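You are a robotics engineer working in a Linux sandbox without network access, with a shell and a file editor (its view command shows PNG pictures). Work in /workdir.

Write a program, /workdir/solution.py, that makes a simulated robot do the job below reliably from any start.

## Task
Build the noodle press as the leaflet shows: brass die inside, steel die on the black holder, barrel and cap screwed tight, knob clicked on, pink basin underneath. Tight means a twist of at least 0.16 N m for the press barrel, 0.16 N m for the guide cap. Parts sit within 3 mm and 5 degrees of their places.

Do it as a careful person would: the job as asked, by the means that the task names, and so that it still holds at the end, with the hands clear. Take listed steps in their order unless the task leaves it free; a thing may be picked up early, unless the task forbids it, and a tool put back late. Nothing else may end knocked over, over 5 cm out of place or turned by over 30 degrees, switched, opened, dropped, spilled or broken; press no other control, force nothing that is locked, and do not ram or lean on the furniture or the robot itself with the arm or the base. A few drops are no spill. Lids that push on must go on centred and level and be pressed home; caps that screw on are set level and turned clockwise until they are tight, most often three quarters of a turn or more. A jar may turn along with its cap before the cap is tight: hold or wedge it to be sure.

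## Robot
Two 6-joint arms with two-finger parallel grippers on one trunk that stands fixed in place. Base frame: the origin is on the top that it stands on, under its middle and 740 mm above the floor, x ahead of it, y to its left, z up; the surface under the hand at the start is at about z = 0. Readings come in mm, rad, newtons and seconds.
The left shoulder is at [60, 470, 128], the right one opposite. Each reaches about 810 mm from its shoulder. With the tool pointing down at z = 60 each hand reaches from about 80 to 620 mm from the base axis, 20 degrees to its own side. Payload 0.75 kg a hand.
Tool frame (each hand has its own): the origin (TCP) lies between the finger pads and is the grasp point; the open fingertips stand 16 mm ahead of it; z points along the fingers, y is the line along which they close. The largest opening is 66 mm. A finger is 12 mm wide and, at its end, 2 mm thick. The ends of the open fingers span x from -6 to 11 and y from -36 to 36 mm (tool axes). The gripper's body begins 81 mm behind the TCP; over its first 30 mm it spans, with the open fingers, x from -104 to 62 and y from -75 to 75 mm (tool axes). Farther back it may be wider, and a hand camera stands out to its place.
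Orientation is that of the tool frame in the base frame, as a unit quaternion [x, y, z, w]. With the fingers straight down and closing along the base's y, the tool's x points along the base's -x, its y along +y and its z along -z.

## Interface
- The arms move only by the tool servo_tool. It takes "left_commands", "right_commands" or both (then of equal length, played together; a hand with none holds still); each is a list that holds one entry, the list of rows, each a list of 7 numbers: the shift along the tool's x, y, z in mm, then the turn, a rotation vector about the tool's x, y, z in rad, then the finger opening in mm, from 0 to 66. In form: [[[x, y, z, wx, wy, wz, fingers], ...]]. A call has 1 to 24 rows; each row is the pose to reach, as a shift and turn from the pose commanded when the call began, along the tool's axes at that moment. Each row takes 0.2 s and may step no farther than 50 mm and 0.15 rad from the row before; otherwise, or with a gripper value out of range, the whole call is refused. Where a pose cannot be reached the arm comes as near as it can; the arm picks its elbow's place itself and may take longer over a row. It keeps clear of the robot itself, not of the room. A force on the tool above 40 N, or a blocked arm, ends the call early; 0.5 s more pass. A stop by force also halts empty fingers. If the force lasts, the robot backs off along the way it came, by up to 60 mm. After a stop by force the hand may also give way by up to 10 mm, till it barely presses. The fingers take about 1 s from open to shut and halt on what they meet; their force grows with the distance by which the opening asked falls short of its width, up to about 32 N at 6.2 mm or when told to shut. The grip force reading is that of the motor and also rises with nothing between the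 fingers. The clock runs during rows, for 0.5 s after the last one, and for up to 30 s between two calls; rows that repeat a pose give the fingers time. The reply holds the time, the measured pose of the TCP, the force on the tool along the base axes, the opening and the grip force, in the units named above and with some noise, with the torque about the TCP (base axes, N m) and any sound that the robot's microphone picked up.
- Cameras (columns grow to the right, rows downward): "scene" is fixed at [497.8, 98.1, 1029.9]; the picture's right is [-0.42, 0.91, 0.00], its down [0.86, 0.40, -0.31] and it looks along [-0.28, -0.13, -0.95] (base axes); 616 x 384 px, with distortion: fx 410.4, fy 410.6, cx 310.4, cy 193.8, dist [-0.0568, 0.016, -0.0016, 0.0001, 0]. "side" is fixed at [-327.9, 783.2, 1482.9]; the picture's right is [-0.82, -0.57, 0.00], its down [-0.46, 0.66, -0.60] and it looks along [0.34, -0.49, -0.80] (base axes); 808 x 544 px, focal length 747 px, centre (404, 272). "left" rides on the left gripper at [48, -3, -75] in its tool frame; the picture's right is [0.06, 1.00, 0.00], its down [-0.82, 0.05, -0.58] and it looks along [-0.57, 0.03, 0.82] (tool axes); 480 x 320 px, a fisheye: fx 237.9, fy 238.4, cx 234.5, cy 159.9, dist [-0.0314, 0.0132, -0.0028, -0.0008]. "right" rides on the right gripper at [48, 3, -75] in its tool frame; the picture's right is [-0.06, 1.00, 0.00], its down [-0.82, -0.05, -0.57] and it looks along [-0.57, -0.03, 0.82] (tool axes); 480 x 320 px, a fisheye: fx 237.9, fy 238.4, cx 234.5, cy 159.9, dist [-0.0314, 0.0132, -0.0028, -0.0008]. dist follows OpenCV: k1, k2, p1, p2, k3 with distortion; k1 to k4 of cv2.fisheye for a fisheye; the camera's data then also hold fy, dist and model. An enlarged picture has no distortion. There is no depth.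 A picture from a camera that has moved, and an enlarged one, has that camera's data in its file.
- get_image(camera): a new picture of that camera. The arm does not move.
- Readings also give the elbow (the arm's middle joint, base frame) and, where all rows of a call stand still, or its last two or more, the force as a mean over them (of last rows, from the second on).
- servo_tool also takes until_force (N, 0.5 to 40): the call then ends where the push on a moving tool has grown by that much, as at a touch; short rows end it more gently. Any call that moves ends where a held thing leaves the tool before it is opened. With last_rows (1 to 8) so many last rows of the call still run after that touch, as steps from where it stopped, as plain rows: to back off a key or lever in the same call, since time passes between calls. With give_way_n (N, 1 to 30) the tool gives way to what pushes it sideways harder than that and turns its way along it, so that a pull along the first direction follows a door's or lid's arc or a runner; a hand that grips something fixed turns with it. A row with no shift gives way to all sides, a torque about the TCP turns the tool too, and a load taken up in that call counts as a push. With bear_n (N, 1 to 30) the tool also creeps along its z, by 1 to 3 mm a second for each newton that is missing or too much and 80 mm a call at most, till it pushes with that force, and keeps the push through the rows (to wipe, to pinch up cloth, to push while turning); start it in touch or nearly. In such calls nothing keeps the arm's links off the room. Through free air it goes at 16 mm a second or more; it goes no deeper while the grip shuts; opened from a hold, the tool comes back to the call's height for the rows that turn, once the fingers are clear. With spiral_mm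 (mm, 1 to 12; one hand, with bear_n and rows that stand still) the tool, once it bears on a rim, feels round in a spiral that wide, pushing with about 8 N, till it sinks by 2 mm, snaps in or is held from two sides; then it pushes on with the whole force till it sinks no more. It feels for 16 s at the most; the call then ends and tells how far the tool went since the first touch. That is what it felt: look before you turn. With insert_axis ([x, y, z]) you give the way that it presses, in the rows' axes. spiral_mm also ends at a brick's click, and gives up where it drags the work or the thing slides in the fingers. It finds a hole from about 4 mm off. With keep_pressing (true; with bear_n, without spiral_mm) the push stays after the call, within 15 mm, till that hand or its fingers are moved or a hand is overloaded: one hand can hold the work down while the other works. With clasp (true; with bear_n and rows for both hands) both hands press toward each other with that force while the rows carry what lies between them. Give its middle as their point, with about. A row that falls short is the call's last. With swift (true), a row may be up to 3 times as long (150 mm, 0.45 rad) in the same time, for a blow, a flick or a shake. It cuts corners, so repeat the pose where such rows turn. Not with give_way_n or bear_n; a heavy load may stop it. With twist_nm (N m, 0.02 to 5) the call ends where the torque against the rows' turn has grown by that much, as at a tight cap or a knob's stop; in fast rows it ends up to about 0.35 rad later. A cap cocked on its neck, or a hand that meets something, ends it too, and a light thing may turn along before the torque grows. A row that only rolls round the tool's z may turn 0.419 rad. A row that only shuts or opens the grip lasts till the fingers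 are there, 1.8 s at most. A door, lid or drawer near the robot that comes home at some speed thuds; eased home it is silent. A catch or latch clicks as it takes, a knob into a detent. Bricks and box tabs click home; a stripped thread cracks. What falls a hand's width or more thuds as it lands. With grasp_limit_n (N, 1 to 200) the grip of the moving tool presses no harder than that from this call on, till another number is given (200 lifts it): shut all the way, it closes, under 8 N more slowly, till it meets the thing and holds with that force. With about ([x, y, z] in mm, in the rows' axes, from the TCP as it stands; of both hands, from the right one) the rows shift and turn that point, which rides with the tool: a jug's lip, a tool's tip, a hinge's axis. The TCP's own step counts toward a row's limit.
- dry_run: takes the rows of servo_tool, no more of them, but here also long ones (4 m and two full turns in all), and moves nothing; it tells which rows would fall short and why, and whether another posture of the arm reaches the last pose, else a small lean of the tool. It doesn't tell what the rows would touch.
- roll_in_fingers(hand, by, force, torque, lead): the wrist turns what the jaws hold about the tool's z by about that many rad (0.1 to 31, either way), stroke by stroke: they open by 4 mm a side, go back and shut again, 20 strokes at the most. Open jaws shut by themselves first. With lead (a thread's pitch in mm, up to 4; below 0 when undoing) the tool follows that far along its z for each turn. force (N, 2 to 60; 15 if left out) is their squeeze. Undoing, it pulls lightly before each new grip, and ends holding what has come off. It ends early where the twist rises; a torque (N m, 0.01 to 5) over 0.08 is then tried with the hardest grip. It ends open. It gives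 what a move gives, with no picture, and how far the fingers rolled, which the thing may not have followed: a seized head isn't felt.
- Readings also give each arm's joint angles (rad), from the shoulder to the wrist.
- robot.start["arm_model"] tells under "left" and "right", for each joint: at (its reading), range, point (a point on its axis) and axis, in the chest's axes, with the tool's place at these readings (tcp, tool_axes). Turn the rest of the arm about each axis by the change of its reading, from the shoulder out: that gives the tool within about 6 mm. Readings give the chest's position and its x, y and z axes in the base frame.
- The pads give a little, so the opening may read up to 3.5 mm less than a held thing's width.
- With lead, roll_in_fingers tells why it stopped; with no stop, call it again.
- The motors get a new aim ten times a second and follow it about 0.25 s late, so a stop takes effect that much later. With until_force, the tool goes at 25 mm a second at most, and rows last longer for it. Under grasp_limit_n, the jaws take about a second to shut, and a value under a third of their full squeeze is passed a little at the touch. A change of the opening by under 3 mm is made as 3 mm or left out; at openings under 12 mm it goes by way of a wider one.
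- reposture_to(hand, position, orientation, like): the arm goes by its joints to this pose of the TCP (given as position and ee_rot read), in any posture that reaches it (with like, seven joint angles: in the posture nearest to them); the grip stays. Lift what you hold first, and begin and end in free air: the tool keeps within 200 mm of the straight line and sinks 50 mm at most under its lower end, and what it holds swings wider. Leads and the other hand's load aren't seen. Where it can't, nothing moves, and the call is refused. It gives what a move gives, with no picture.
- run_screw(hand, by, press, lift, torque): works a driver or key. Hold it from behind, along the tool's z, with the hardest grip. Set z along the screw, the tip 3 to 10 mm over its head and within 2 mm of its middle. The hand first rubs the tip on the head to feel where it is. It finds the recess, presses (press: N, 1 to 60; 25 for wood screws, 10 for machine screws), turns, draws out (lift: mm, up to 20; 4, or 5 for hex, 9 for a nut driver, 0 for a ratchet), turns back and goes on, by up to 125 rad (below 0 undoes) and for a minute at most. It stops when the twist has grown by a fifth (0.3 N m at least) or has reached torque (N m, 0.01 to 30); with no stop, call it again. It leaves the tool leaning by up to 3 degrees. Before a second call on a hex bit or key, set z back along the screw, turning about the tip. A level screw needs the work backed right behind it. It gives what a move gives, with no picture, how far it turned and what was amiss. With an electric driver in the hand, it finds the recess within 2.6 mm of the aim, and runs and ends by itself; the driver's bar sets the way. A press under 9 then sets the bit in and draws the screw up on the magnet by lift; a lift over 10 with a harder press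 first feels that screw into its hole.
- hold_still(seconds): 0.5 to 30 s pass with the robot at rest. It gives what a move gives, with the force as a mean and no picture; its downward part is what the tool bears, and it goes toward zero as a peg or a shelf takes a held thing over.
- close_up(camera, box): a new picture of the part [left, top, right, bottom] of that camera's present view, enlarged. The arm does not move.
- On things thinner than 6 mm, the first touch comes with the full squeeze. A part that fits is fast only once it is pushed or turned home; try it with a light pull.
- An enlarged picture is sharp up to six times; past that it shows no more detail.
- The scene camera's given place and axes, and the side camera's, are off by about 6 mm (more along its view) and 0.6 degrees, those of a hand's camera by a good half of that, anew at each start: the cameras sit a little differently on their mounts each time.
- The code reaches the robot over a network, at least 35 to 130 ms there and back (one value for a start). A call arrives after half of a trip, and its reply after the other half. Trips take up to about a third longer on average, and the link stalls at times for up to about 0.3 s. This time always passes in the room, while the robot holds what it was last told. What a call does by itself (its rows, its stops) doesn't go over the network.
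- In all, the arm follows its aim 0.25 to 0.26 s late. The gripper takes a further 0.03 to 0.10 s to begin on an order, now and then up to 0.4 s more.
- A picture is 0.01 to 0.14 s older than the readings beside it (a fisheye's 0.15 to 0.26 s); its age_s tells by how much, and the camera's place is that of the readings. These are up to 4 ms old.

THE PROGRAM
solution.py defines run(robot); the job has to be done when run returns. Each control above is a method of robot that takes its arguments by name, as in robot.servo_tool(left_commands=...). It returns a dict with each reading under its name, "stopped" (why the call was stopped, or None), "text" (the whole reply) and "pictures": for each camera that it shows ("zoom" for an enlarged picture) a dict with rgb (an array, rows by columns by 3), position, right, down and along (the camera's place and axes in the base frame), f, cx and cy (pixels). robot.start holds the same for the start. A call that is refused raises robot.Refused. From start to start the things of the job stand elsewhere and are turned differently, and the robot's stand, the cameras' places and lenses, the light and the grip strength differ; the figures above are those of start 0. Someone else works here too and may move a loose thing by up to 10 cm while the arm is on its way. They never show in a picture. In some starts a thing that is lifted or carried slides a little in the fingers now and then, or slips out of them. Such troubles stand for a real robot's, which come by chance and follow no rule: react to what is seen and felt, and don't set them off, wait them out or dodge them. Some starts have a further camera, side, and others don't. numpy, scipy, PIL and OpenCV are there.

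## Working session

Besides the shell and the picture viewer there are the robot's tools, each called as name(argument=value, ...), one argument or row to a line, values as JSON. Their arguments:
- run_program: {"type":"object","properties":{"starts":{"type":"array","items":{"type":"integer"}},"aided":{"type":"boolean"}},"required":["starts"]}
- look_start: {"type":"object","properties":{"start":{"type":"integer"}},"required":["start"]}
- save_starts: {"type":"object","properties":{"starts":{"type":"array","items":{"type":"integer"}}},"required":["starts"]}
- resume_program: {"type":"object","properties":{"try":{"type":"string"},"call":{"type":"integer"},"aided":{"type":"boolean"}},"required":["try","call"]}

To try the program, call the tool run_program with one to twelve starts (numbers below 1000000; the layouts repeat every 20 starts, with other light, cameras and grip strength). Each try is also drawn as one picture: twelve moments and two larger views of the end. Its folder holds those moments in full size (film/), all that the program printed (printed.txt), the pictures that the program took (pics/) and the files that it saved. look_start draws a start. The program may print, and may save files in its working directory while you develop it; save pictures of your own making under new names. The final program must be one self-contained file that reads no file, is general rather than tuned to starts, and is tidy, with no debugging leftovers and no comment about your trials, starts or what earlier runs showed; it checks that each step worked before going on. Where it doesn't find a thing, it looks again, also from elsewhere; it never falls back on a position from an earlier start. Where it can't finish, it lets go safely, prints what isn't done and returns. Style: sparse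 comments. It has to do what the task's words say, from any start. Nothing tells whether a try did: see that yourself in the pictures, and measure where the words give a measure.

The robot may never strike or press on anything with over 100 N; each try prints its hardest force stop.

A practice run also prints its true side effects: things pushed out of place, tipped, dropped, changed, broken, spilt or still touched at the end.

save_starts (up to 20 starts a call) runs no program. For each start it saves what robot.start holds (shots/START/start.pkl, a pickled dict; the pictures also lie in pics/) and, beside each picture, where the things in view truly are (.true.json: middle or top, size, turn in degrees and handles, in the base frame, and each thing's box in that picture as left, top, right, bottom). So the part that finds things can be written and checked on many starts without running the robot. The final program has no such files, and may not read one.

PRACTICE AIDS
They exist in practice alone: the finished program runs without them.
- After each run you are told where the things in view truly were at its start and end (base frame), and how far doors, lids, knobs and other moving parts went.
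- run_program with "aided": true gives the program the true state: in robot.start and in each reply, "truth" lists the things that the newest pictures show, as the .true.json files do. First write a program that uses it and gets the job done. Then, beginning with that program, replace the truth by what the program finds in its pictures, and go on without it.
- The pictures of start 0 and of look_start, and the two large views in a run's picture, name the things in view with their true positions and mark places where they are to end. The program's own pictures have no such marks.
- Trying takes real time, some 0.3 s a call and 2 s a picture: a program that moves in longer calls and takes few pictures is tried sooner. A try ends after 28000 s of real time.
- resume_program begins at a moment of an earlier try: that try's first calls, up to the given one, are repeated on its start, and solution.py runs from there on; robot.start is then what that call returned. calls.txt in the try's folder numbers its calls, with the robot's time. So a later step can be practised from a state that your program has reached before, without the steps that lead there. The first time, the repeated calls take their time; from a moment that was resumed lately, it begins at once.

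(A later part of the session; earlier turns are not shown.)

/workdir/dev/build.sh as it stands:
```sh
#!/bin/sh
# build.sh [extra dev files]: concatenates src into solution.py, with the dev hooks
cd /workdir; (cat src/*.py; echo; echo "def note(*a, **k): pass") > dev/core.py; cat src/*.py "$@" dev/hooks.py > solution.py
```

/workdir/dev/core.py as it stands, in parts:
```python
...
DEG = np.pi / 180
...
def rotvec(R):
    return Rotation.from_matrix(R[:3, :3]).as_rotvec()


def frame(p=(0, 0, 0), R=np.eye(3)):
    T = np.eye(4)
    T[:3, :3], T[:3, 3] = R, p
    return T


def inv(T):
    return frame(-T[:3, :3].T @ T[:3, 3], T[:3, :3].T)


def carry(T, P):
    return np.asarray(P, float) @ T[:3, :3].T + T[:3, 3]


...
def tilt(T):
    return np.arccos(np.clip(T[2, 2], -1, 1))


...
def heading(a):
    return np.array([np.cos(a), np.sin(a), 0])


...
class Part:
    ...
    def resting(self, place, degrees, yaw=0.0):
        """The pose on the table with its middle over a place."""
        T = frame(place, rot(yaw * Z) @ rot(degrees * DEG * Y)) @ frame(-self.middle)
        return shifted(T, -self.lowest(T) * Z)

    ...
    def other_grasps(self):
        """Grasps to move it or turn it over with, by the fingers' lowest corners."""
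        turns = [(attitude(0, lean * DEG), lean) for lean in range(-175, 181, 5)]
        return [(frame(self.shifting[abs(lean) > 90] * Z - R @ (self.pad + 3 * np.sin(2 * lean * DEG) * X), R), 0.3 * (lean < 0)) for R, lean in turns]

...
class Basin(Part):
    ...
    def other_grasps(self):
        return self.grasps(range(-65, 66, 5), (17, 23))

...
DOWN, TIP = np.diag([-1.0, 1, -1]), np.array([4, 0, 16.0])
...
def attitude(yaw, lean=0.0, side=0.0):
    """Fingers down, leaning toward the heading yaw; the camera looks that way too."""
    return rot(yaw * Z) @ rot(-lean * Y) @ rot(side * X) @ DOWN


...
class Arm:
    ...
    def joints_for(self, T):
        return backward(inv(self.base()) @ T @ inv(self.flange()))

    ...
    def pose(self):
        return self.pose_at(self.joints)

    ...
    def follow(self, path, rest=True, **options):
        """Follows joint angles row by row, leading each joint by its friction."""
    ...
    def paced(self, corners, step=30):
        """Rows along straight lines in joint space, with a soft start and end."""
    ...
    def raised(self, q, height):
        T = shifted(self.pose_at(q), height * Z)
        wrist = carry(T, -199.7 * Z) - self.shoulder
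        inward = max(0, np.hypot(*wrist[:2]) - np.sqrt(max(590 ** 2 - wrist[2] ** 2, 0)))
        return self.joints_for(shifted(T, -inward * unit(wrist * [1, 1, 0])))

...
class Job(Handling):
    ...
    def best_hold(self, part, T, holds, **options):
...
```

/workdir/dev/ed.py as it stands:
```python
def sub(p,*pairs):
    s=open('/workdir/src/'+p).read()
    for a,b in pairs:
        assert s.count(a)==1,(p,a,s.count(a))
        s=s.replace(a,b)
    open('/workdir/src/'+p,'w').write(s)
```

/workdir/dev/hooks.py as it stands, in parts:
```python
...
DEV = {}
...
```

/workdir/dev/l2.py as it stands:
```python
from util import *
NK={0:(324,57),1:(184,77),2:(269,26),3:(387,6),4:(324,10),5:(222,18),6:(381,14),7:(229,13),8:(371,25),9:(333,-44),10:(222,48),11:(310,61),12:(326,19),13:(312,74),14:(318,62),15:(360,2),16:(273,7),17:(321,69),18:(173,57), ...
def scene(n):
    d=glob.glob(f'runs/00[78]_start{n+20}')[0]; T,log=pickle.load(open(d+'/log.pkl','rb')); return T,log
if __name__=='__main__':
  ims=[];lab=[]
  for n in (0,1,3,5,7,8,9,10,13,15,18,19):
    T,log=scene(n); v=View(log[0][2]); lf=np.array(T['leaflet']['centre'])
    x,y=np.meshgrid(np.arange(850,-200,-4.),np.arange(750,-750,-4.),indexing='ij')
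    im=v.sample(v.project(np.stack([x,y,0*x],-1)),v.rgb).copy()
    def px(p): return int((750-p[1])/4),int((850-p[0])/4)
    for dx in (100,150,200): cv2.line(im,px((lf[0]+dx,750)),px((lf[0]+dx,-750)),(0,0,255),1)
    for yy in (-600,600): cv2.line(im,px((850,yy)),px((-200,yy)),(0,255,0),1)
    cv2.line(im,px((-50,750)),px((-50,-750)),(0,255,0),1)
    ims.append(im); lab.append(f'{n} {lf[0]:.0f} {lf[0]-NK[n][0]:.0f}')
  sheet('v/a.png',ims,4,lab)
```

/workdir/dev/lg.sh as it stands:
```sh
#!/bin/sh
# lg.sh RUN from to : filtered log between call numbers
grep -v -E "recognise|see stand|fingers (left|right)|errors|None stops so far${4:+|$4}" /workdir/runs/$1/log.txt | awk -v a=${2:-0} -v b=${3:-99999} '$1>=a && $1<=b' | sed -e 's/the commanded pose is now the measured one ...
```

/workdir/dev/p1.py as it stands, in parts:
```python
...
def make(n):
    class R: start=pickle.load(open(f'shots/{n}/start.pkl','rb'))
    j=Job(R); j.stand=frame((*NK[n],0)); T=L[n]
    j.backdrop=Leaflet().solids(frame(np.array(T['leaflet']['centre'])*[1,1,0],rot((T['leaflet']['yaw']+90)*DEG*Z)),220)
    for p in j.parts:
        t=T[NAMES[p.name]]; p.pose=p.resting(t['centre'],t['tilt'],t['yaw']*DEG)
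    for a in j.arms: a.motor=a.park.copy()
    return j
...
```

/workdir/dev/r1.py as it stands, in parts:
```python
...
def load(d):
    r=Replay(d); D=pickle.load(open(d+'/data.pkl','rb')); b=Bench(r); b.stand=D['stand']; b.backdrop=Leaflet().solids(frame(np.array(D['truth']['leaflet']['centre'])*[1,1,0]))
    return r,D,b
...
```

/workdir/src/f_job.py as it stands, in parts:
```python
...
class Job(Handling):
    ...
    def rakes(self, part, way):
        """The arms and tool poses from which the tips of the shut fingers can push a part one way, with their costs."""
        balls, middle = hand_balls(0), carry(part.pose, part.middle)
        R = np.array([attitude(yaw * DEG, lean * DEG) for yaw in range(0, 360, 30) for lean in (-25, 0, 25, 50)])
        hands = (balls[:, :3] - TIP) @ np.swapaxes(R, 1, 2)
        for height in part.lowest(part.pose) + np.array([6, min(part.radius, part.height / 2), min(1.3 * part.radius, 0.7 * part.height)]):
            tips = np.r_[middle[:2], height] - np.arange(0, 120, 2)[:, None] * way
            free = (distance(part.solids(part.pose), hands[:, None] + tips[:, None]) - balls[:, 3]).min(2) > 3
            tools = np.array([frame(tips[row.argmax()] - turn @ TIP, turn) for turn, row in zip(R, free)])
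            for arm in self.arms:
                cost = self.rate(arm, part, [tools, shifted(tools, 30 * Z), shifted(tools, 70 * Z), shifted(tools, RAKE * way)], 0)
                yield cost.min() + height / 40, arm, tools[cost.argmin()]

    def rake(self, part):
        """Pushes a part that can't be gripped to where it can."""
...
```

```bash
cd /workdir && cat > /tmp/e.py <<'E'
import sys; sys.path.insert(0,'dev')
from ed import sub
sub('f_job.py',("""            tools = np.array([frame(tips[row.argmax()] - turn @ TIP, turn) for turn, row in zip(R, free)])
            for arm in self.arms:
""","""            tools = np.array([frame(tips[row.argmax()] - turn @ TIP, turn) for turn, row in zip(R, free) if row[:40].any()])
            for arm in self.arms if len(tools) else ():
"""))
E
python /tmp/e.py && sh dev/build.sh && timeout 550 python dev/p8.py 2>&1 | tail -40
```

```text
[[ -0.    -1.    -0.01 324.  ]
 [ -0.06  -0.01   1.   223.83]
 [ -1.     0.    -0.06  29.54]
 [  0.     0.     0.     1.  ]]
[('barrel', 'left', array([-0.5 , -0.87,  0.  ]), array([350.47, 313.02,  37.18]), np.float64(50.0))] 2.2561895847320557
plunger 0 0 323.0 grasp 0
plunger 98 0 283.0 grasp 0
plunger 98 90 331.0 [('plunger', 'left', array([-0.5 ,  0.87,  0.  ]), array([331.  , 180.  ,  27.69]), np.float64(25.0))] 2
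plunger 98 45 299.0 grasp 0
cap 0 0 315.0 grasp 0
cap 180 0 316.0 grasp 0
cap 90 0 334.0 grasp 0
cap 90 90 326.0 [('cap', 'left', array([-0.5 , -0.87,  0.  ]), array([337.  , 199.05,  14.7 ]), np.float64(50.0))] 2
cap 90 45 328.0 grasp 0
knob 0 0 331.0 grasp 0
knob 180 0 323.0 grasp 0
knob 90 0 330.0 grasp 0
knob 90 90 330.0 [('knob', 'left', array([-0.5 , -0.87,  0.  ]), array([346.  , 207.71,  25.2 ]), np.float64(50.0))] 2
knob 90 45 326.0 [('knob', 'left', array([-0.5 , -0.87,  0.  ]), array([343.  , 209.44,  25.2 ]), np.float64(25.0))] 2
knob 65 0 324.0 grasp 0
knob 65 90 331.0 [('knob', 'left', array([-0.5 ,  0.87,  0.  ]), array([344.  , 157.48,  25.2 ]), np.float64(25.0))] 3
knob 65 45 324.0 [('knob', 'left', array([-0.5 ,  0.87,  0.  ]), array([340.  , 152.29,  25.2 ]), np.float64(25.0))] 3
brass die 0 0 324.0 grasp 0
brass die 180 0 323.0 grasp 0
brass die 90 0 336.0 grasp 0
brass die 90 90 331.0 [] 2
brass die 90 45 332.0 [] 2
```

```bash
cd /workdir && cat > /tmp/e.py <<'E'
import sys; sys.path.insert(0,'dev')
from ed import sub
sub('f_job.py',("if row[:40].any()])","if row[:40].any() and not row[0]])"))
E
python /tmp/e.py && cat > dev/x13.py <<'E'

# dev only: rake each of some parts once before it is fetched
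_fetch = Job.fetch
def _rake_first(self, part):
    if part.name in ("barrel", "plunger", "cap", "knob") and not getattr(part, "raked", False):
        part.raked = True
        before = carry(part.pose, part.middle)
        ok = self.rake(part)
        print(len(DEV["robot"].log), "raked", part.name, ok, (carry(part.pose, part.middle) - before).round(), round(tilt(part.pose) / DEG))
    return _fetch(self, part)
Job.fetch = _rake_first
E
sh dev/build.sh dev/x13.py && timeout 550 python dev/p8.py 2>&1 | grep -v grasp | tail -40
```

```text
[[ -0.    -1.    -0.01 324.  ]
 [ -0.06  -0.01   1.   223.83]
 [ -1.     0.    -0.06  29.54]
 [  0.     0.     0.     1.  ]]
[('barrel', 'left', array([-0.5 , -0.87,  0.  ]), array([350.47, 313.02,  37.18]), np.float64(50.0))] 2.251513719558716
plunger 98 90 331.0 [('plunger', 'left', array([-0.87,  0.5 ,  0.  ]), array([341.39, 174.  ,  27.69]), np.float64(50.0))] 2
cap 90 90 326.0 [('cap', 'left', array([-0.5 , -0.87,  0.  ]), array([337.  , 199.05,  14.7 ]), np.float64(50.0))] 2
knob 90 90 330.0 [('knob', 'left', array([-0.5 , -0.87,  0.  ]), array([346.  , 207.71,  25.2 ]), np.float64(50.0))] 2
knob 90 45 326.0 [('knob', 'left', array([-0.5 , -0.87,  0.  ]), array([343.  , 209.44,  25.2 ]), np.float64(25.0))] 2
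knob 65 90 331.0 [('knob', 'left', array([-0.5 ,  0.87,  0.  ]), array([344.  , 157.48,  25.2 ]), np.float64(25.0))] 3
knob 65 45 324.0 [('knob', 'left', array([-0.5 ,  0.87,  0.  ]), array([340.  , 152.29,  25.2 ]), np.float64(25.0))] 3
brass die 90 90 331.0 [] 2
brass die 90 45 332.0 [] 2
```

run_program(
  starts=[318,325,327],
)

```text
start 318: the program ran to its end; ended at 375 s after 310 calls; force stops 0; side effects: none; picture: runs/050_start318/film.png
truly, at the start (base frame, mm): noodle basin middle [44.0, 263.0, 24.0], turned 27.0 degrees; fine die middle [114.0, -103.0, 8.0], turned -86.0 degrees; coarse die middle [27.0, -122.0, 8.0], turned -170.0 degrees; press plunger middle [275.0, -178.0, 63.0], turned 42.0 degrees; press barrel middle [256.0, 228.0, 27.0], turned 105.0 degrees; guide cap middle [228.0, -371.0, 11.0], turned -125.0 degrees; wooden knob middle [50.0, -252.0, 18.0], turned 44.0 degrees; leaflet middle [432.0, 110.0, 133.0], turned -90.0 degrees
truly, at the end (base frame, mm): noodle basin middle [167.0, 59.0, 28.0], turned 75.0 degrees; fine die middle [196.0, -259.0, 8.0], turned -60.0 degrees; coarse die middle [-23.0, -85.0, 8.0], turned -169.0 degrees; press plunger middle [275.0, -178.0, 63.0], turned 42.0 degrees; press barrel middle [256.0, 228.0, 27.0], turned 105.0 degrees; guide cap middle [228.0, -371.0, 11.0], turned -125.0 degrees; wooden knob middle [317.0, -277.0, 18.0], turned 15.0 degrees; leaflet middle [432.0, 110.0, 133.0], turned -90.0 degrees
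144 the steel die is not where it should be
165 the brass die slipped out of the fingers
214 no way to bring the steel die to its place
229 no way to bring the steel die to its place
249 no way to bring the steel die to its place
270 no way to bring the steel die to its place
290 no way to bring the steel die to its place
311 no way to bring the steel die to its place
Stopped: no way to bring the steel die to its place
Not done: steel die, brass die, barrel, plunger, cap, knob

start 325: the program ran to its end; ended at 975 s after 739 calls; force stops 0; side effects: none; picture: runs/050_start325/film.png
truly, at the start (base frame, mm): noodle basin middle [1.0, 266.0, 24.0], turned -147.0 degrees; fine die middle [173.0, -392.0, 8.0], turned -178.0 degrees; coarse die middle [107.0, -188.0, 8.0], turned 178.0 degrees; press plunger middle [350.0, -274.0, 63.0], turned -6.0 degrees; press barrel middle [300.0, 342.0, 27.0], turned 145.0 degrees; guide cap middle [217.0, -282.0, 11.0], turned 105.0 degrees; wooden knob middle [126.0, -314.0, 18.0], turned -72.0 degrees; leaflet middle [479.0, 91.0, 133.0], turned -90.0 degrees
truly, at the end (base frame, mm): noodle basin middle [215.0, 10.0, 28.0], turned -83.0 degrees; coarse die middle [252.0, -97.0, 21.0], turned 120.0 degrees; press plunger middle [217.0, 11.0, 166.0], turned 93.0 degrees; press barrel middle [217.0, 10.0, 128.0], turned 50.0 degrees; guide cap middle [217.0, 10.0, 168.0], turned 83.0 degrees; wooden knob middle [217.0, 11.0, 230.0], turned -116.0 degrees
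137 the basin doesn't sit right
242 the steel die slipped out of the fingers
377 raked barrel True [-3. 31.  0.] 93
498 raked plunger True [-3. -3. -0.] 0
559 raked cap True [-20.  41.  -0.] 0
688 raked knob True [-41. -12.   0.] 1
The press is built.

start 327: the program ran to its end; ended at 804 s after 606 calls; force stops 0; side effects: none; picture: runs/050_start327/film.png
truly, at the start (base frame, mm): noodle basin middle [124.0, 254.0, 24.0], turned -155.0 degrees; fine die middle [266.0, -282.0, 8.0], turned -153.0 degrees; coarse die middle [281.0, -207.0, 8.0], turned -124.0 degrees; press plunger middle [244.0, -424.0, 63.0], turned 75.0 degrees; press barrel middle [297.0, 237.0, 27.0], turned 83.0 degrees; guide cap middle [-27.0, -192.0, 11.0], turned -117.0 degrees; wooden knob middle [458.0, -292.0, 18.0], turned 67.0 degrees; leaflet middle [483.0, 33.0, 133.0], turned -91.0 degrees
truly, at the end (base frame, mm): noodle basin middle [216.0, 10.0, 28.0], turned -136.0 degrees; fine die middle [217.0, 10.0, 96.0], turned -60.0 degrees; coarse die middle [253.0, -98.0, 21.0], turned -60.0 degrees; press plunger middle [218.0, 11.0, 166.0], turned -53.0 degrees; press barrel middle [217.0, 10.0, 128.0], turned 19.0 degrees; guide cap middle [217.0, 10.0, 168.0], turned -163.0 degrees; wooden knob middle [218.0, 11.0, 230.0], turned 143.0 degrees
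262 raked barrel True [ -0. -45.  -0.] 93
367 raked plunger True [-19. -18.  -0.] 0
413 raked cap False [0. 0. 0.] 1
555 raked knob True [40. 22.  0.] 0
556 the right arm has no clear way
The press is built.
```

```bash
cd /workdir && python - <<'E'
import pickle
s=pickle.load(open('shots/0/start.pkl','rb'))
for side in ('right',):
    m=s['arm_model'][side]
    print(m if not isinstance(m,dict) else '\n'.join(f'{k}: {v}' for k,v in m.items()))
E
W=170 sh dev/lg.sh 050_start318 125 232 "sight|off " | head -70; grep -l dry_run dev/*.py
```

```text
at: [0.88541, 0.18134, 0.0, 1.26763, 0.00192, 1.71444, 0.8786]
range: [[-3.05433, 3.05433], [-1.81514, 1.22173], [0.0, 0.0], [0.03491, 3.10669], [-3.05433, 3.05433], [-1.8326, 2.19911], [-3.05433, 3.05433]]
point: [[60.0, -470.0, -48.0], [60.0, -470.0, 0.0], [60.0, -470.0, 0.0], [131.3, -382.8, 284.4], [257.0, -229.1, 308.7], [319.8, -152.2, 320.8], [318.2, -153.9, 216.1]]
axis: [[0.0, 0.0, 1.0], [-0.7742, 0.633, 0.0], [0.0, 0.0, 0.0], [-0.7742, 0.633, 0.0], [0.6283, 0.7684, 0.1215], [-0.7743, 0.6328, 0.002], [-0.0153, -0.0156, -0.9998]]
slides: [False, False, False, False, False, False, False]
tcp: [316.8, -155.4, 121.1]
tool_axes: [[-0.9999, -0.0061, 0.0146], [-0.0063, 0.9999, -0.0156], [-0.0146, -0.0156, -0.9998]]
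125 measure basin 0.91 [0.04 0.04 0.01] [ 0.02  0.05 -0.  ] #128
131 measure basin 0.94 [ 0.59 -0.16 -0.67] [0.85 0.16 0.  ] #130
131 inspect basin [ 0.35 -0.7  -0.13] 0.35
131 DONE basin
135 measure basin 1.00 [-0.54 -1.12  0.01] [ 0.03 -0.09  0.  ] #131
135 PLAN steel die right 35.00 32
139 measure steel die 0.97 [-3.26  1.73  0.36] [ 0.12  0.04 -0.  ] #132
142 measure steel die 0.15 [-0.57  1.78 -0.11] [-0.07 -0.21 -0.  ] #133
142 TROUBLE the steel die is not where it should be
150 measure basin 1.00 [-0.54 -1.12  0.01] [ 0.03 -0.09  0.  ] #135
150 SHIFT brass die right [ 200. -260.    0.] 0.00
154 measure brass die 0.99 [-2.89  3.21 -0.54] [-0.12 -0.23 -0.  ] #136
155 measure steel die 0.67 [ 0.81 -0.08 -0.09] [ 0.06 -0.07 -0.  ] #137
158 measure brass die 0.99 [-0.45 -1.22  0.33] [-0.02 -0.08 -0.  ] #138
161 measure brass die 0.97 [0.3  0.15 0.27] [ 0.02 -0.05  0.  ] #139
162 gripped 40.50 26.20 [-0.42  0.63  0.11]
163   >> stopped in row 5 (right hand): the held thing left the tool;  stopped in row 5 (right hand): the held thing left the tool; 
163 TROUBLE the brass die slipped out of the fingers
173 measure basin 1.00 [-0.54 -1.12  0.01] [ 0.03 -0.09  0.  ] #142
173 SHIFT brass die right [ 200. -260.    0.] 0.00
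177 measure brass die 0.99 [-0.47  0.35 -0.95] [ 0.53 -0.04  0.  ] #143
180 measure brass die 1.00 [-0.17 -0.4   0.7 ] [ 0.01 -0.07  0.  ] #144
183 measure brass die 0.98 [-0.19  0.15  0.47] [ 0.08 -0.05  0.  ] #145
184 gripped 40.50 27.30 [-1.02 -0.98 -0.61]
187 measure brass die 0.97 [ 0.62 -1.3  -0.71] [-0.37  0.12  0.  ] #146
193 SHIFT knob right [ 320. -280.    0.] 0.00
196 measure knob 1.00 [-3.89  2.04 -1.41] [ 0.32 -0.42 -0.  ] #147
199 measure knob 0.98 [0.3  0.21 0.21] [ 0.42 -0.02 -0.  ] #148
202 measure knob 0.97 [-0.05 -0.44  0.5 ] [0.24 0.09 0.  ] #149
203 gripped 44.00 26.50 [-0.16 -1.26 -0.58]
206 measure knob 0.98 [ 0.13 -0.06  0.29] [ 0.81  0.14 -0.  ] #150
212 TROUBLE no way to bring the steel die to its place
227 measure basin 1.00 [-0.54 -1.11  0.01] [ 0.04 -0.09  0.  ] #184
227 TROUBLE no way to bring the steel die to its place
dev/calls.py
dev/e7.py
dev/x9.py
```

View /workdir/runs/050_start318/film.png

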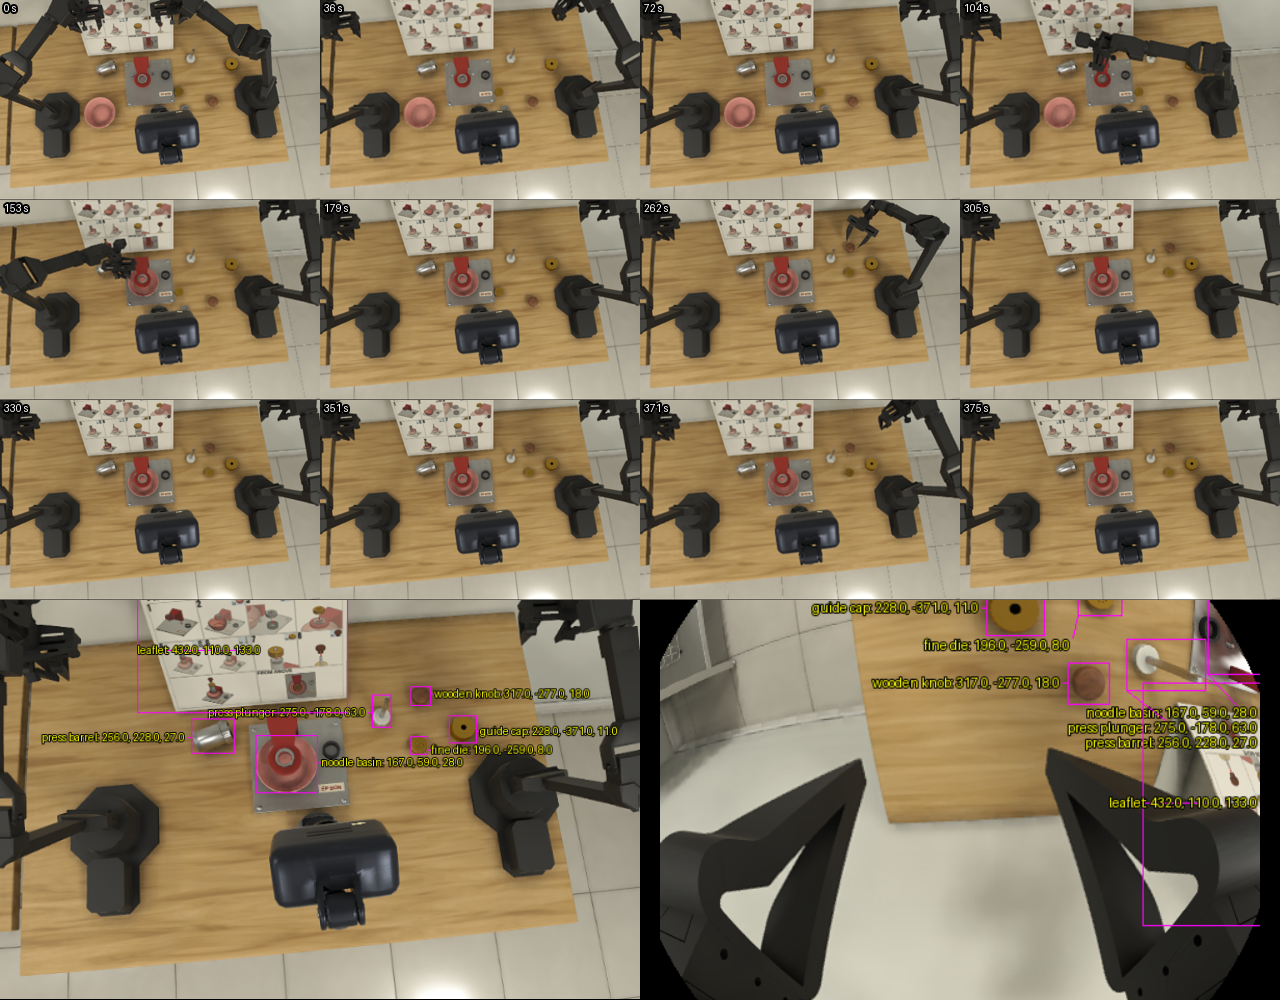

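```bash
cd /workdir && cat dev/x9.py dev/e7.py; ls runs | tr '\n' ' ' | cut -c1-600
```

```text
def run(robot):
    import pickle
    j = Job(robot); arm = j.arms[1]; r = np.random.default_rng(0); out = []
    arm.follow(arm.paced([arm.joints, arm.raised(arm.joints, 70), arm.park]))
    far = j.arms[0]; far.follow(far.paced([far.joints, far.raised(far.joints, 70), far.park]))
    while len(out) < 260:
        a, d = r.uniform(-2.4, 0.6), r.uniform(100, 260)
        pole = len(out) >= 170
        P = np.array([r.uniform(-20, 160), r.uniform(20, 200), r.uniform(10, 60)]) if pole else arm.shoulder * [1, 1, 0] + d * heading(a) + r.uniform(10, 60) * Z
        T = frame(P, attitude(r.uniform(0, 6.28), r.uniform(-0.7, 0.7), r.uniform(-0.3, 0.3)))
        q = arm.joints_for(T); up = arm.raised(q, 100)
        c = arm.clearances(q, robot_solids(), hand_balls(66)).min()
        if min(arm.room(q), arm.room(up)) < 0.03 or not 0 < c < 60: continue
        path = arm.paced([arm.joints, up], 60)
        path = path[np.linspace(0, len(path) - 1, 10).astype(int)]
        aims = arm.motor_poses([*path, q])
        rows = [[*map(float, D[:3, 3]), *map(float, rotvec(D)), 66.0] for D in inv(arm.aim) @ aims]
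        try: text = robot.dry_run(left_commands=[rows])["text"]
        except robot.Refused as e: text = "REFUSED " + str(e)
        out.append((q, c, text))
    pickle.dump(out, open("dry.pkl", "wb"))
import re
def run(robot):
    L, R = Arm(robot, "left"), Arm(robot, "right")
    def go(A, P): 
        s = A.follow(A.paced([A.joints, A.joints_for(P)]))
        if s: print("STOP", s, A.reply["text"])
    A = R
    def test(P):
        D = inv(A.aim) @ P
        t = robot.dry_run(**{A.side + "_commands": [[[*map(float, D[:3, 3]), *map(float, rotvec(D)), 66.]]]})
        print(P[:3, 3].round(), A.joints_for(P).round(2), t["text"][20:260].replace("\n", " / "))
    for k in range(2):
        for p in ((75, -27, 60), (108, -89, 20), (-27, -192, 20), (37, -164, 100), (160, 0, 200))[:5 - 2 * k]:
            for yaw in (0, 1.5): test(frame(p, attitude(yaw)))
        go(L, frame((300, 450, 300), DOWN)); go(R, frame((300, -450, 300), DOWN))
    for az in (-.5, -1, -1.5, -2, -2.5, 2.2, 2.6): test(frame(A.shoulder + 300 * heading(az), attitude(az)))
002_start1 003_start1 004_start1 005_start1 006_start0 006_start2 006_start4 006_start8 007_start20 007_start21 007_start22 007_start23 007_start24 007_start25 007_start26 007_start27 007_start28 007_start29 008_start30 008_start31 008_start32 008_start33 008_start34 008_start35 008_start36 008_start37 008_start38 008_start39 009_start19 010_start11 011_start2 011_start4 012_start2 012_start4 013_start4 014_start4 014_start7 015_start10 015_start13 015_start19 015_start2 015_start4 015_start7 016_start7 017_start7 018_start10 018_start13 018_start19 018_start2 018_start4 018_start7 019_start10
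```

```bash
cd /workdir && cat > dev/x14.py <<'E'

def run(robot):
    j = Job(robot); A, L = j.arms
    for arm in j.arms: arm.follow(arm.paced([arm.joints, arm.raised(arm.joints, 70), arm.park]))
    def test(P):
        D = inv(A.aim) @ P
        t = robot.dry_run(**{A.side + "_commands": [[[*map(float, D[:3, 3]), *map(float, rotvec(D)), 66.]]]})
        print(P[:3, 3].round(), A.joints_for(P).round(2), t["text"][:330].replace("\n", " / "))
    for p in ((75, -27, 60), (94, -34, 60), (-23, -110, 20)): test(frame(p, attitude(-1.5)))
    for az in (1.3, 1.4, 1.9, 2.4):
        for d, z in ((330, 30), (330, 250)): test(frame(A.shoulder * [1, 1, 0] + d * heading(az) + z * Z, attitude(az)))
E
sh dev/build.sh dev/x14.py
```

```text
(no output)
```

run_program(
  starts=[318],
)

```text
start 318: the program ran to its end; ended at 11 s after 15 calls; force stops 0; side effects: none; picture: runs/051_start318/film.png
truly, at the start (base frame, mm): noodle basin middle [44.0, 263.0, 24.0], turned 27.0 degrees; fine die middle [114.0, -103.0, 8.0], turned -86.0 degrees; coarse die middle [27.0, -122.0, 8.0], turned -170.0 degrees; press plunger middle [275.0, -178.0, 63.0], turned 42.0 degrees; press barrel middle [256.0, 228.0, 27.0], turned 105.0 degrees; guide cap middle [228.0, -371.0, 11.0], turned -125.0 degrees; wooden knob middle [50.0, -252.0, 18.0], turned 44.0 degrees; leaflet middle [432.0, 110.0, 133.0], turned -90.0 degrees
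truly, at the end (base frame, mm): noodle basin middle [44.0, 263.0, 24.0], turned 27.0 degrees; fine die middle [114.0, -103.0, 8.0], turned -86.0 degrees; coarse die middle [27.0, -122.0, 8.0], turned -170.0 degrees; press plunger middle [275.0, -178.0, 63.0], turned 42.0 degrees; press barrel middle [256.0, 228.0, 27.0], turned 105.0 degrees; guide cap middle [228.0, -371.0, 11.0], turned -125.0 degrees; wooden knob middle [50.0, -252.0, 18.0], turned 44.0 degrees; leaflet middle [432.0, 110.0, 133.0], turned -90.0 degrees
[ 75. -27.  60.] [1.54 0.39 1.6  0.   1.15 3.04] right hand would fall short: row 1 (row 1: the arm would meet the robot's body; short by 148.0 mm and 0.419 rad; no clear posture reaches the last pose from here; it does with the tool turned by [-0.035, 0.524, 0.0] rad about the base axes)
[ 94. -34.  60.] [1.49 0.37 1.63 0.   1.14 2.99] right hand would fall short: row 1 (row 1: the arm would meet the robot's body; short by 118.0 mm and 0.349 rad; no clear posture reaches the last pose from here; it does with the tool turned by [-0.035, 0.524, 0.0] rad about the base axes)
[ -23. -110.   20.] [ 1.8   0.25  1.98  0.    0.91 -2.99] right hand would fall short: row 1 (row 1: the arm would meet the robot's body; short by 234.0 mm and 0.628 rad; no clear posture reaches the last pose from here)
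[ 148. -152.   30.] [ 1.3   0.13  2.12  0.    0.89 -0.  ] every row is in reach
[ 148. -152.  250.] [ 1.3  -0.1   1.61  0.    1.63 -0.  ] every row is in reach
[ 116. -145.   30.] [ 1.4   0.13  2.12  0.    0.89 -0.  ] right hand would fall short: row 1 (row 1: the arm would meet the robot's body; short by 35.0 mm and 0.105 rad; no clear posture reaches the last pose from here; it does with the tool turned by [-0.157, 0.209, 0.0] rad about the base axes)
[ 116. -145.  250.] [ 1.4  -0.1   1.61  0.    1.63 -0.  ] right hand would fall short: row 1 (row 1: the arm would meet the robot's body; short by 29.0 mm and 0.105 rad; no clear posture reaches the last pose from here; it does with the tool turned by [-0.157, 0.209, 0.0] rad about the base axes)
[ -47. -158.   30.] [ 1.9   0.13  2.12  0.    0.89 -0.  ] right hand would fall short: row 1 (row 1: the arm would meet the robot's body; short by 231.0 mm and 0.838 rad; no clear posture reaches the last pose from here)
[ -47. -158.  250.] [ 1.9  -0.1   1.61  0.    1.63 -0.  ] right hand would fall short: row 1 (row 1: the arm would meet the robot's body; short by 200.0 mm and 0.838 rad; no clear posture reaches the last pose from here)
[-183. -247.   30.] [ 2.4   0.13  2.12  0.    0.89 -0.  ] right hand would fall short: row 1 (row 1: the arm would meet the robot's body; short by 331.0 mm and 1.361 rad; no clear posture reaches the last pose from here)
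[-183. -247.  250.] [ 2.4  -0.1   1.61  0.    1.63 -0.  ] right hand would fall short: row 1 (row 1: the arm would meet the robot's body; short by 295.0 mm and 1.361 rad; no clear posture reaches the last pose from here)
```

```bash
cd /workdir && sh dev/build.sh && cat > dev/p9.py <<'E'
from p1 import *
j=make(18)
for p in j.parts: p.pose=None
a=j.arms[0]; n=np.array([-np.sin(1.315),np.cos(1.315),0]); t=heading(1.315)
for p in j.parts[1:3]+j.parts[4:]:
  for deg in p.tilts[:1]:
    row=[]
    for along in (200,280,340):
        best=None
        for d in range(120,230,4):
            p.pose=p.resting(a.shoulder*[1,1,0]+along*t+d*n,deg)
            h=j.best_hold(p,p.pose,[(0,a,G) for G,_ in p.other_grasps()])
            if h: best=(d,round(180-tilt(h[1])/DEG),p.pose[:2,3].round())
            else: break
        row.append(best)
    print(p.name,deg,row); p.pose=None
E
python dev/p9.py; grep errors runs/050_start318/log.txt
```

```text
steel die 0 [(168, 55, array([ -52., -234.])), (168, 55, array([ -32., -157.])), (168, 55, array([-17., -99.]))]
brass die 0 [(168, 55, array([ -52., -234.])), (168, 55, array([ -32., -157.])), (168, 55, array([-17., -99.]))]
plunger 0 [(188, 70, array([ -71., -229.])), (188, 70, array([ -51., -152.])), (188, 70, array([-36., -93.]))]
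cap 0 [(164, 55, array([ -48., -235.])), (164, 55, array([ -28., -158.])), (164, 55, array([ -13., -100.]))]
knob 0 [(176, 60, array([ -60., -232.])), (176, 60, array([ -39., -155.])), (172, 60, array([-20., -98.]))]
37 errors right [-0.41 -0.11  0.51 -0.69 -2.19 -2.3 ] [-1.69  1.1  -0.95 -0.71  0.34 -0.26]
37 errors left [ 0.38  0.46 -0.66  0.27  0.11 -4.16] [ 1.48 -0.9  -0.28  0.13  0.73  0.04]
```

```bash
cd /workdir && for r in 050_start325 050_start327; do echo == $r; W=150 sh dev/lg.sh $r 0 9999 "sight|off |stroke|back|tighten|GATE|gripped|straddle|press " | grep -E -A7 "DONE|RAKE|TROUBLE" | grep -v "^--" | cut -c1-130 | head -120; done
```

```text
== 050_start325
135 TROUBLE the basin doesn't sit right
136 PLAN basin left 19.65 20
140 measure basin 0.94 [-0.6   0.17 -0.73] [0.22 0.37 0.  ] #114
143 measure basin 0.97 [0.15 0.18 0.7 ] [-0.3  -0.81 -0.  ] #115
146 measure basin 0.93 [-0.5   0.17  0.36] [ 0.13  0.44 -0.  ] #116
150 measure basin 0.80 [-3.23  2.38  1.73] [-1.38 -1.7  -0.  ] #117
154 measure basin 0.81 [0.16 0.05 0.33] [ 0.03 -0.3  -0.  ] #119
158 measure basin 0.80 [-0.26  0.4   1.54] [-0.81 -0.58  0.  ] #121
211 DONE basin
215 measure basin 1.00 [-2.25 -0.22 -0.04] [ 0.02 -0.04  0.  ] #144
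217 measure basin 0.81 [-2.55  0.18  0.03] [-0.02 -0.14  0.  ] #145
221 measure basin 0.79 [-1.31 -0.04 -0.53] [-0.26 -0.12 -0.  ] #147
221 inspect basin [-2.33  0.25 -0.08] 0.29
226 measure basin 0.94 [-0.61  0.13 -1.03] [-0.07 -0.21  0.  ] #149
226 inspect basin [-1.64  0.38 -0.58] 0.22
226 PLAN steel die right 25.00 28
240 TROUBLE the steel die slipped out of the fingers
259 measure basin 1.00 [-2.25 -0.21 -0.04] [ 0.02 -0.04  0.  ] #196
261 measure basin 0.81 [-2.54  0.17  0.03] [-0.02 -0.14  0.  ] #197
265 measure basin 0.79 [-0.95  0.27  0.21] [-0.18 -0.17 -0.  ] #199
265 inspect basin [-2.63  0.68 -0.37] 0.25
270 measure basin 0.95 [0.82 1.09 0.64] [ 0.14 -0.29  0.  ] #201
270 inspect basin [-0.88  1.44  0.07] 0.32
270 PLAN steel die right 20.00 28
305 DONE steel die
309 measure steel die 0.89 [ 0.58  0.86 -0.02] [ 0. -0.  0.] #216
311 measure basin 1.00 [-2.26 -0.22 -0.04] [ 0.02 -0.03  0.  ] #217
313 measure basin 0.80 [-2.57  0.22  0.02] [ 0.02 -0.13  0.  ] #218
317 measure basin 0.79 [-1.83 -1.36 -0.24] [-0.24 -0.1  -0.  ] #220
317 inspect basin [-2.73  0.13 -0.17] 0.26
322 measure basin 0.95 [-1.26 -1.62 -1.  ] [-0.14 -0.12 -0.  ] #222
322 inspect basin [-2.17 -0.15 -0.94] 0.19
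355 DONE brass die
360 measure steel die 0.88 [ 0.58  0.85 -0.02] [ 0. -0.  0.] #236
362 measure basin 1.00 [-2.25 -0.21 -0.04] [ 0.02 -0.04  0.  ] #237
364 measure basin 0.78 [-2.57  0.21  0.02] [ 0.   -0.13  0.  ] #238
368 measure basin 0.79 [0.1  0.51 0.92] [-0.21 -0.22  0.  ] #240
368 inspect basin [-2.11  0.4  -0.02] 0.31
368 RAKE barrel left [0. 1. 0.] [303.41 281.08   6.  ] 0.00
376 PLAN barrel left 80.00 79
379 measure barrel 0.70 [-0.04  0.15 -3.33] [0.01 0.08 0.21] #245
382 measure barrel 0.70 [-0.88 -0.42  0.5 ] [0.02 0.07 0.06] #246
385 measure barrel 0.73 [ 0.27 -0.46  0.82] [-0.03 -0.15 -0.16] #247
391 measure barrel 0.82 [-0.06  0.19 -0.15] [-0.01  0.    0.1 ] #248
396 measure barrel 0.88 [ 0.   -0.05 -0.06] [-0.11  0.02  0.  ] #250
400 measure barrel 0.88 [ 0.01 -0.01 -0.02] [ 0.02 -0.01 -0.  ] #252
476 DONE barrel
481 measure steel die 0.89 [ 0.58  0.85 -0.02] [ 0. -0.  0.] #268
483 measure basin 1.00 [-2.25 -0.21 -0.04] [ 0.02 -0.04  0.  ] #269
485 measure basin 0.78 [-2.57  0.22  0.02] [ 0.01 -0.13  0.  ] #270
488 measure basin 0.82 [ 0.21 -0.74  0.05] [-0.2  -0.16 -0.  ] #272
488 inspect basin [-1.94 -0.3   0.03] 0.26
488 RAKE plunger right [-0.87 -0.5   0.  ] [ 420.26 -234.15    6.  ] 0.00
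497 PLAN plunger right 25.00 72
500 measure plunger 0.90 [ 1.42  0.51 -0.49] [-0.28  0.43 -0.  ] #274
503 measure plunger 0.91 [-0.48 -0.33  0.66] [-0.3   0.27  0.  ] #275
506 measure plunger 0.86 [-0.1  -0.29  0.75] [-0.47  0.43 -0.  ] #276
511 measure plunger 0.88 [-0.24 -0.05 -0.18] [ 0.32 -0.44 -0.  ] #277
516 measure plunger 0.93 [0.11 0.09 0.68] [-0.12 -0.19 -0.  ] #279
520 measure plunger 0.93 [-0.41 -0.36 -0.11] [-0.14  0.01 -0.  ] #281
534 DONE plunger
539 measure steel die 0.90 [ 0.58  0.86 -0.02] [ 0. -0.  0.] #286
541 measure basin 1.00 [-2.25 -0.21 -0.04] [ 0.02 -0.04  0.  ] #287
543 measure basin 0.79 [-2.57  0.21  0.02] [ 0.   -0.13  0.  ] #288
546 measure basin 0.82 [-0.39 -0.13 -0.6 ] [-0.2  -0.14 -0.  ] #290
546 inspect basin [-2.36 -0.39 -0.57] 0.24
550 measure basin 0.94 [ 0.54  0.62 -0.21] [-0.18 -0.16  0.  ] #292
550 inspect basin [-1.43  0.35 -0.18] 0.24
550 RAKE cap right [-0.5   0.87  0.  ] [ 242.08 -320.77    6.  ] 0.00
558 PLAN cap right 10.00 49
561 measure cap 0.94 [ 0.53 -0.67  2.49] [-1.18 -0.96  0.  ] #297
564 measure cap 0.88 [ 0.07 -0.29 -0.35] [-1.   -0.51 -0.  ] #298
567 measure cap 0.86 [ 0.   -0.15 -0.34] [-1.   -0.63  0.  ] #299
572 measure cap 0.80 [ 0.06 -0.27 -0.12] [-0.05 -0.64 -0.  ] #300
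575 measure cap 0.74 [ 0.28 -0.07  0.12] [-0.32 -0.95 -0.01] #302
578 measure cap 0.74 [-0.37 -0.02 -0.04] [-0.5   0.56  0.  ] #304
665 DONE cap
670 measure steel die 0.90 [ 0.58  0.86 -0.02] [ 0. -0.  0.] #324
672 measure basin 0.99 [-2.25 -0.21 -0.04] [ 0.02 -0.04  0.  ] #325
674 measure basin 0.77 [-2.58  0.23  0.02] [ 0.02 -0.13  0.  ] #326
677 measure basin 0.88 [-0.34 -0.58 -0.28] [ 0.21 -0.38  0.  ] #328
677 inspect basin [-1.84 -0.27 -0.46] 0.43
677 RAKE knob right [-1.  0.  0.] [ 163.39 -311.45    6.  ] 25.00
687 PLAN knob right 35.00 48
690 measure knob 0.96 [ 0.03  0.2  -1.54] [ 0.15  0.01 -0.  ] #330
693 measure knob 1.00 [ 0.08 -0.3   0.12] [-1.    0.31 -0.  ] #331
696 measure knob 1.00 [ 0.55 -0.22  0.22] [-0.63 -2.    0.  ] #332
700 measure knob 1.00 [0.07 0.07 0.12] [-0.3  -0.24  0.  ] #333
704 measure knob 1.00 [ 0.03 -0.1   0.01] [-0.58 -0.05 -0.  ] #335
709 measure knob 1.00 [ 0.09  0.04 -0.04] [-0.65 -0.09  0.  ] #337
723 DONE knob
727 measure steel die 0.91 [ 0.58  0.86 -0.02] [ 0. -0.  0.] #342
729 measure basin 0.99 [-2.25 -0.21 -0.04] [ 0.02 -0.03  0.  ] #343
731 measure basin 0.80 [-2.59  0.24  0.03] [ 0.02 -0.12  0.  ] #344
734 measure basin 0.81 [-0.38 -0.27  0.35] [-0.24 -0.11 -0.  ] #346
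734 inspect basin [-2.25 -0.49 -0.1 ] 0.26
738 measure basin 0.94 [0.02 0.37 0.11] [-0.09 -0.18 -0.  ] #348
738 inspect basin [-1.85  0.12 -0.35] 0.20
== 050_start327
164 DONE basin
168 measure basin 0.99 [-0.91 -0.58 -0.01] [ 0.05 -0.07  0.  ] #140
168 PLAN steel die right 10.00 27
171 measure steel die 0.96 [-0.62  1.7  -1.05] [-0.6  -0.12 -0.  ] #141
174 measure steel die 0.96 [-0.65 -0.48  0.24] [-0.2  -0.27  0.  ] #142
177 measure steel die 0.97 [ 0.19 -0.22  0.7 ] [-0.06 -0.5   0.  ] #143
181 measure steel die 0.98 [-0.31 -0.47 -0.08] [-0.  -0.4 -0. ] #144
185 measure steel die 0.98 [ 0.09 -0.09 -0.07] [-0.08 -0.1   0.  ] #146
200 DONE steel die
205 measure steel die 0.93 [ 1.01  0.35 -0.03] [ 0.01 -0.    0.  ] #153
207 measure basin 0.99 [-0.91 -0.58  0.  ] [ 0.06 -0.07  0.  ] #154
207 PLAN brass die right 10.00 50
210 measure brass die 0.87 [ 0.87 -0.96 -0.53] [-0.5  -0.17 -0.  ] #155
213 measure brass die 0.99 [-0.38  0.12  0.07] [-0.39 -0.05 -0.  ] #156
216 measure brass die 0.99 [0.25 0.36 0.33] [-0.22 -0.19  0.  ] #157
221 measure brass die 0.98 [0.42 0.43 0.18] [ 0.01  0.04 -0.  ] #158
240 DONE brass die
245 measure steel die 0.93 [ 1.02  0.36 -0.03] [ 0.01 -0.    0.  ] #167
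247 measure basin 0.98 [-0.92 -0.57 -0.  ] [ 0.06 -0.06  0.  ] #168
247 RAKE barrel left [-0. -1.  0.] [303.64 317.1    6.  ] 0.00
261 PLAN barrel left 45.00 79
264 measure barrel 0.85 [0.77 2.32 0.02] [ 0.42 -0.08  0.2 ] #198
267 measure barrel 0.89 [-0.63 -0.49 -0.25] [-0.1   0.02 -0.07] #199
270 measure barrel 0.95 [-0.3  -1.27  0.05] [-0.28  0.07  0.02] #200
274 measure barrel 0.94 [ 0.13  0.2  -0.22] [-0.46  0.15  0.63] #201
279 measure barrel 0.98 [-0.28 -0.11 -0.04] [-0.22  0.4  -0.  ] #203
283 measure barrel 0.98 [ 0.14 -0.22 -0.01] [-0.06  0.02 -0.  ] #205
351 DONE barrel
356 measure steel die 0.93 [ 1.02  0.35 -0.02] [ 0.01 -0.    0.  ] #219
358 measure basin 0.98 [-0.91 -0.57  0.01] [ 0.07 -0.07  0.  ] #220
358 RAKE plunger right [-0.5  -0.87  0.  ] [ 281.49 -367.14    6.  ] 0.00
366 PLAN plunger right 40.00 72
370 measure plunger 0.92 [-1.04 -0.73  0.87] [-0.31  0.6  -0.  ] #224
373 measure plunger 0.88 [-0.01 -0.23 -0.25] [-0.02  0.4  -0.  ] #225
376 measure plunger 0.78 [ 0.27 -0.12 -0.35] [ 0.13  0.35 -0.  ] #226
381 measure plunger 0.84 [ 0.13 -0.23  0.77] [ 0.37 -0.1  -0.  ] #227
387 measure plunger 0.80 [-0.1   0.11  0.04] [1.74 2.62 0.02] #229
391 measure plunger 0.80 [-0.16  0.03  0.14] [-0.26 -0.28 -0.  ] #231
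405 DONE plunger
410 measure steel die 0.93 [ 1.01  0.37 -0.03] [ 0.01 -0.    0.  ] #236
412 measure basin 0.98 [-0.91 -0.57  0.01] [ 0.07 -0.07  0.  ] #237
412 PLAN cap right 55.00 49
416 measure cap 0.85 [-0.09  0.52 -1.28] [-0.17 -0.65  0.  ] #238
419 measure cap 0.76 [ 0.96  0.65 -0.24] [-0.02 -0.11  0.  ] #239
422 measure cap 0.76 [ 0.03  0.88 -0.31] [0.14 0.09 0.  ] #240
426 measure cap 0.67 [ 0.1   0.26 -0.58] [-0.05 -1.07  0.  ] #241
536 DONE cap
541 measure steel die 0.93 [ 1.06  0.36 -0.03] [ 0.01 -0.    0.  ] #282
543 measure basin 0.97 [-0.93 -0.59 -0.01] [ 0.03 -0.05  0.  ] #283
543 RAKE knob right [0.87 0.5  0.  ] [ 427.59 -309.88    6.  ] 0.00
554 PLAN knob right 30.00 48
554 TROUBLE the right arm has no clear way
558 measure steel die 0.93 [ 1.03  0.36 -0.02] [ 0.01  0.   -0.  ] #285
560 measure basin 0.95 [-0.93 -0.59 -0.02] [ 0.03 -0.04  0.  ] #286
560 PLAN knob right 30.00 48
563 measure knob 0.92 [ 0.75  0.33 -0.14] [ 0.55 -0.84 -0.  ] #287
566 measure knob 0.94 [-0.07 -0.43  0.61] [ 0.39 -0.31  0.  ] #288
569 measure knob 0.96 [-0.32 -0.76  0.82] [ 0.04 -0.91 -0.  ] #289
576 measure knob 0.96 [ 0.17  0.22 -0.07] [ 0.35 -0.07  0.  ] #290
599 DONE knob
604 measure steel die 0.93 [ 1.02  0.37 -0.03] [ 0.01 -0.    0.  ] #299
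606 measure basin 0.97 [-0.93 -0.59 -0.01] [ 0.02 -0.03  0.  ] #300
606 END cpu 65.73
```

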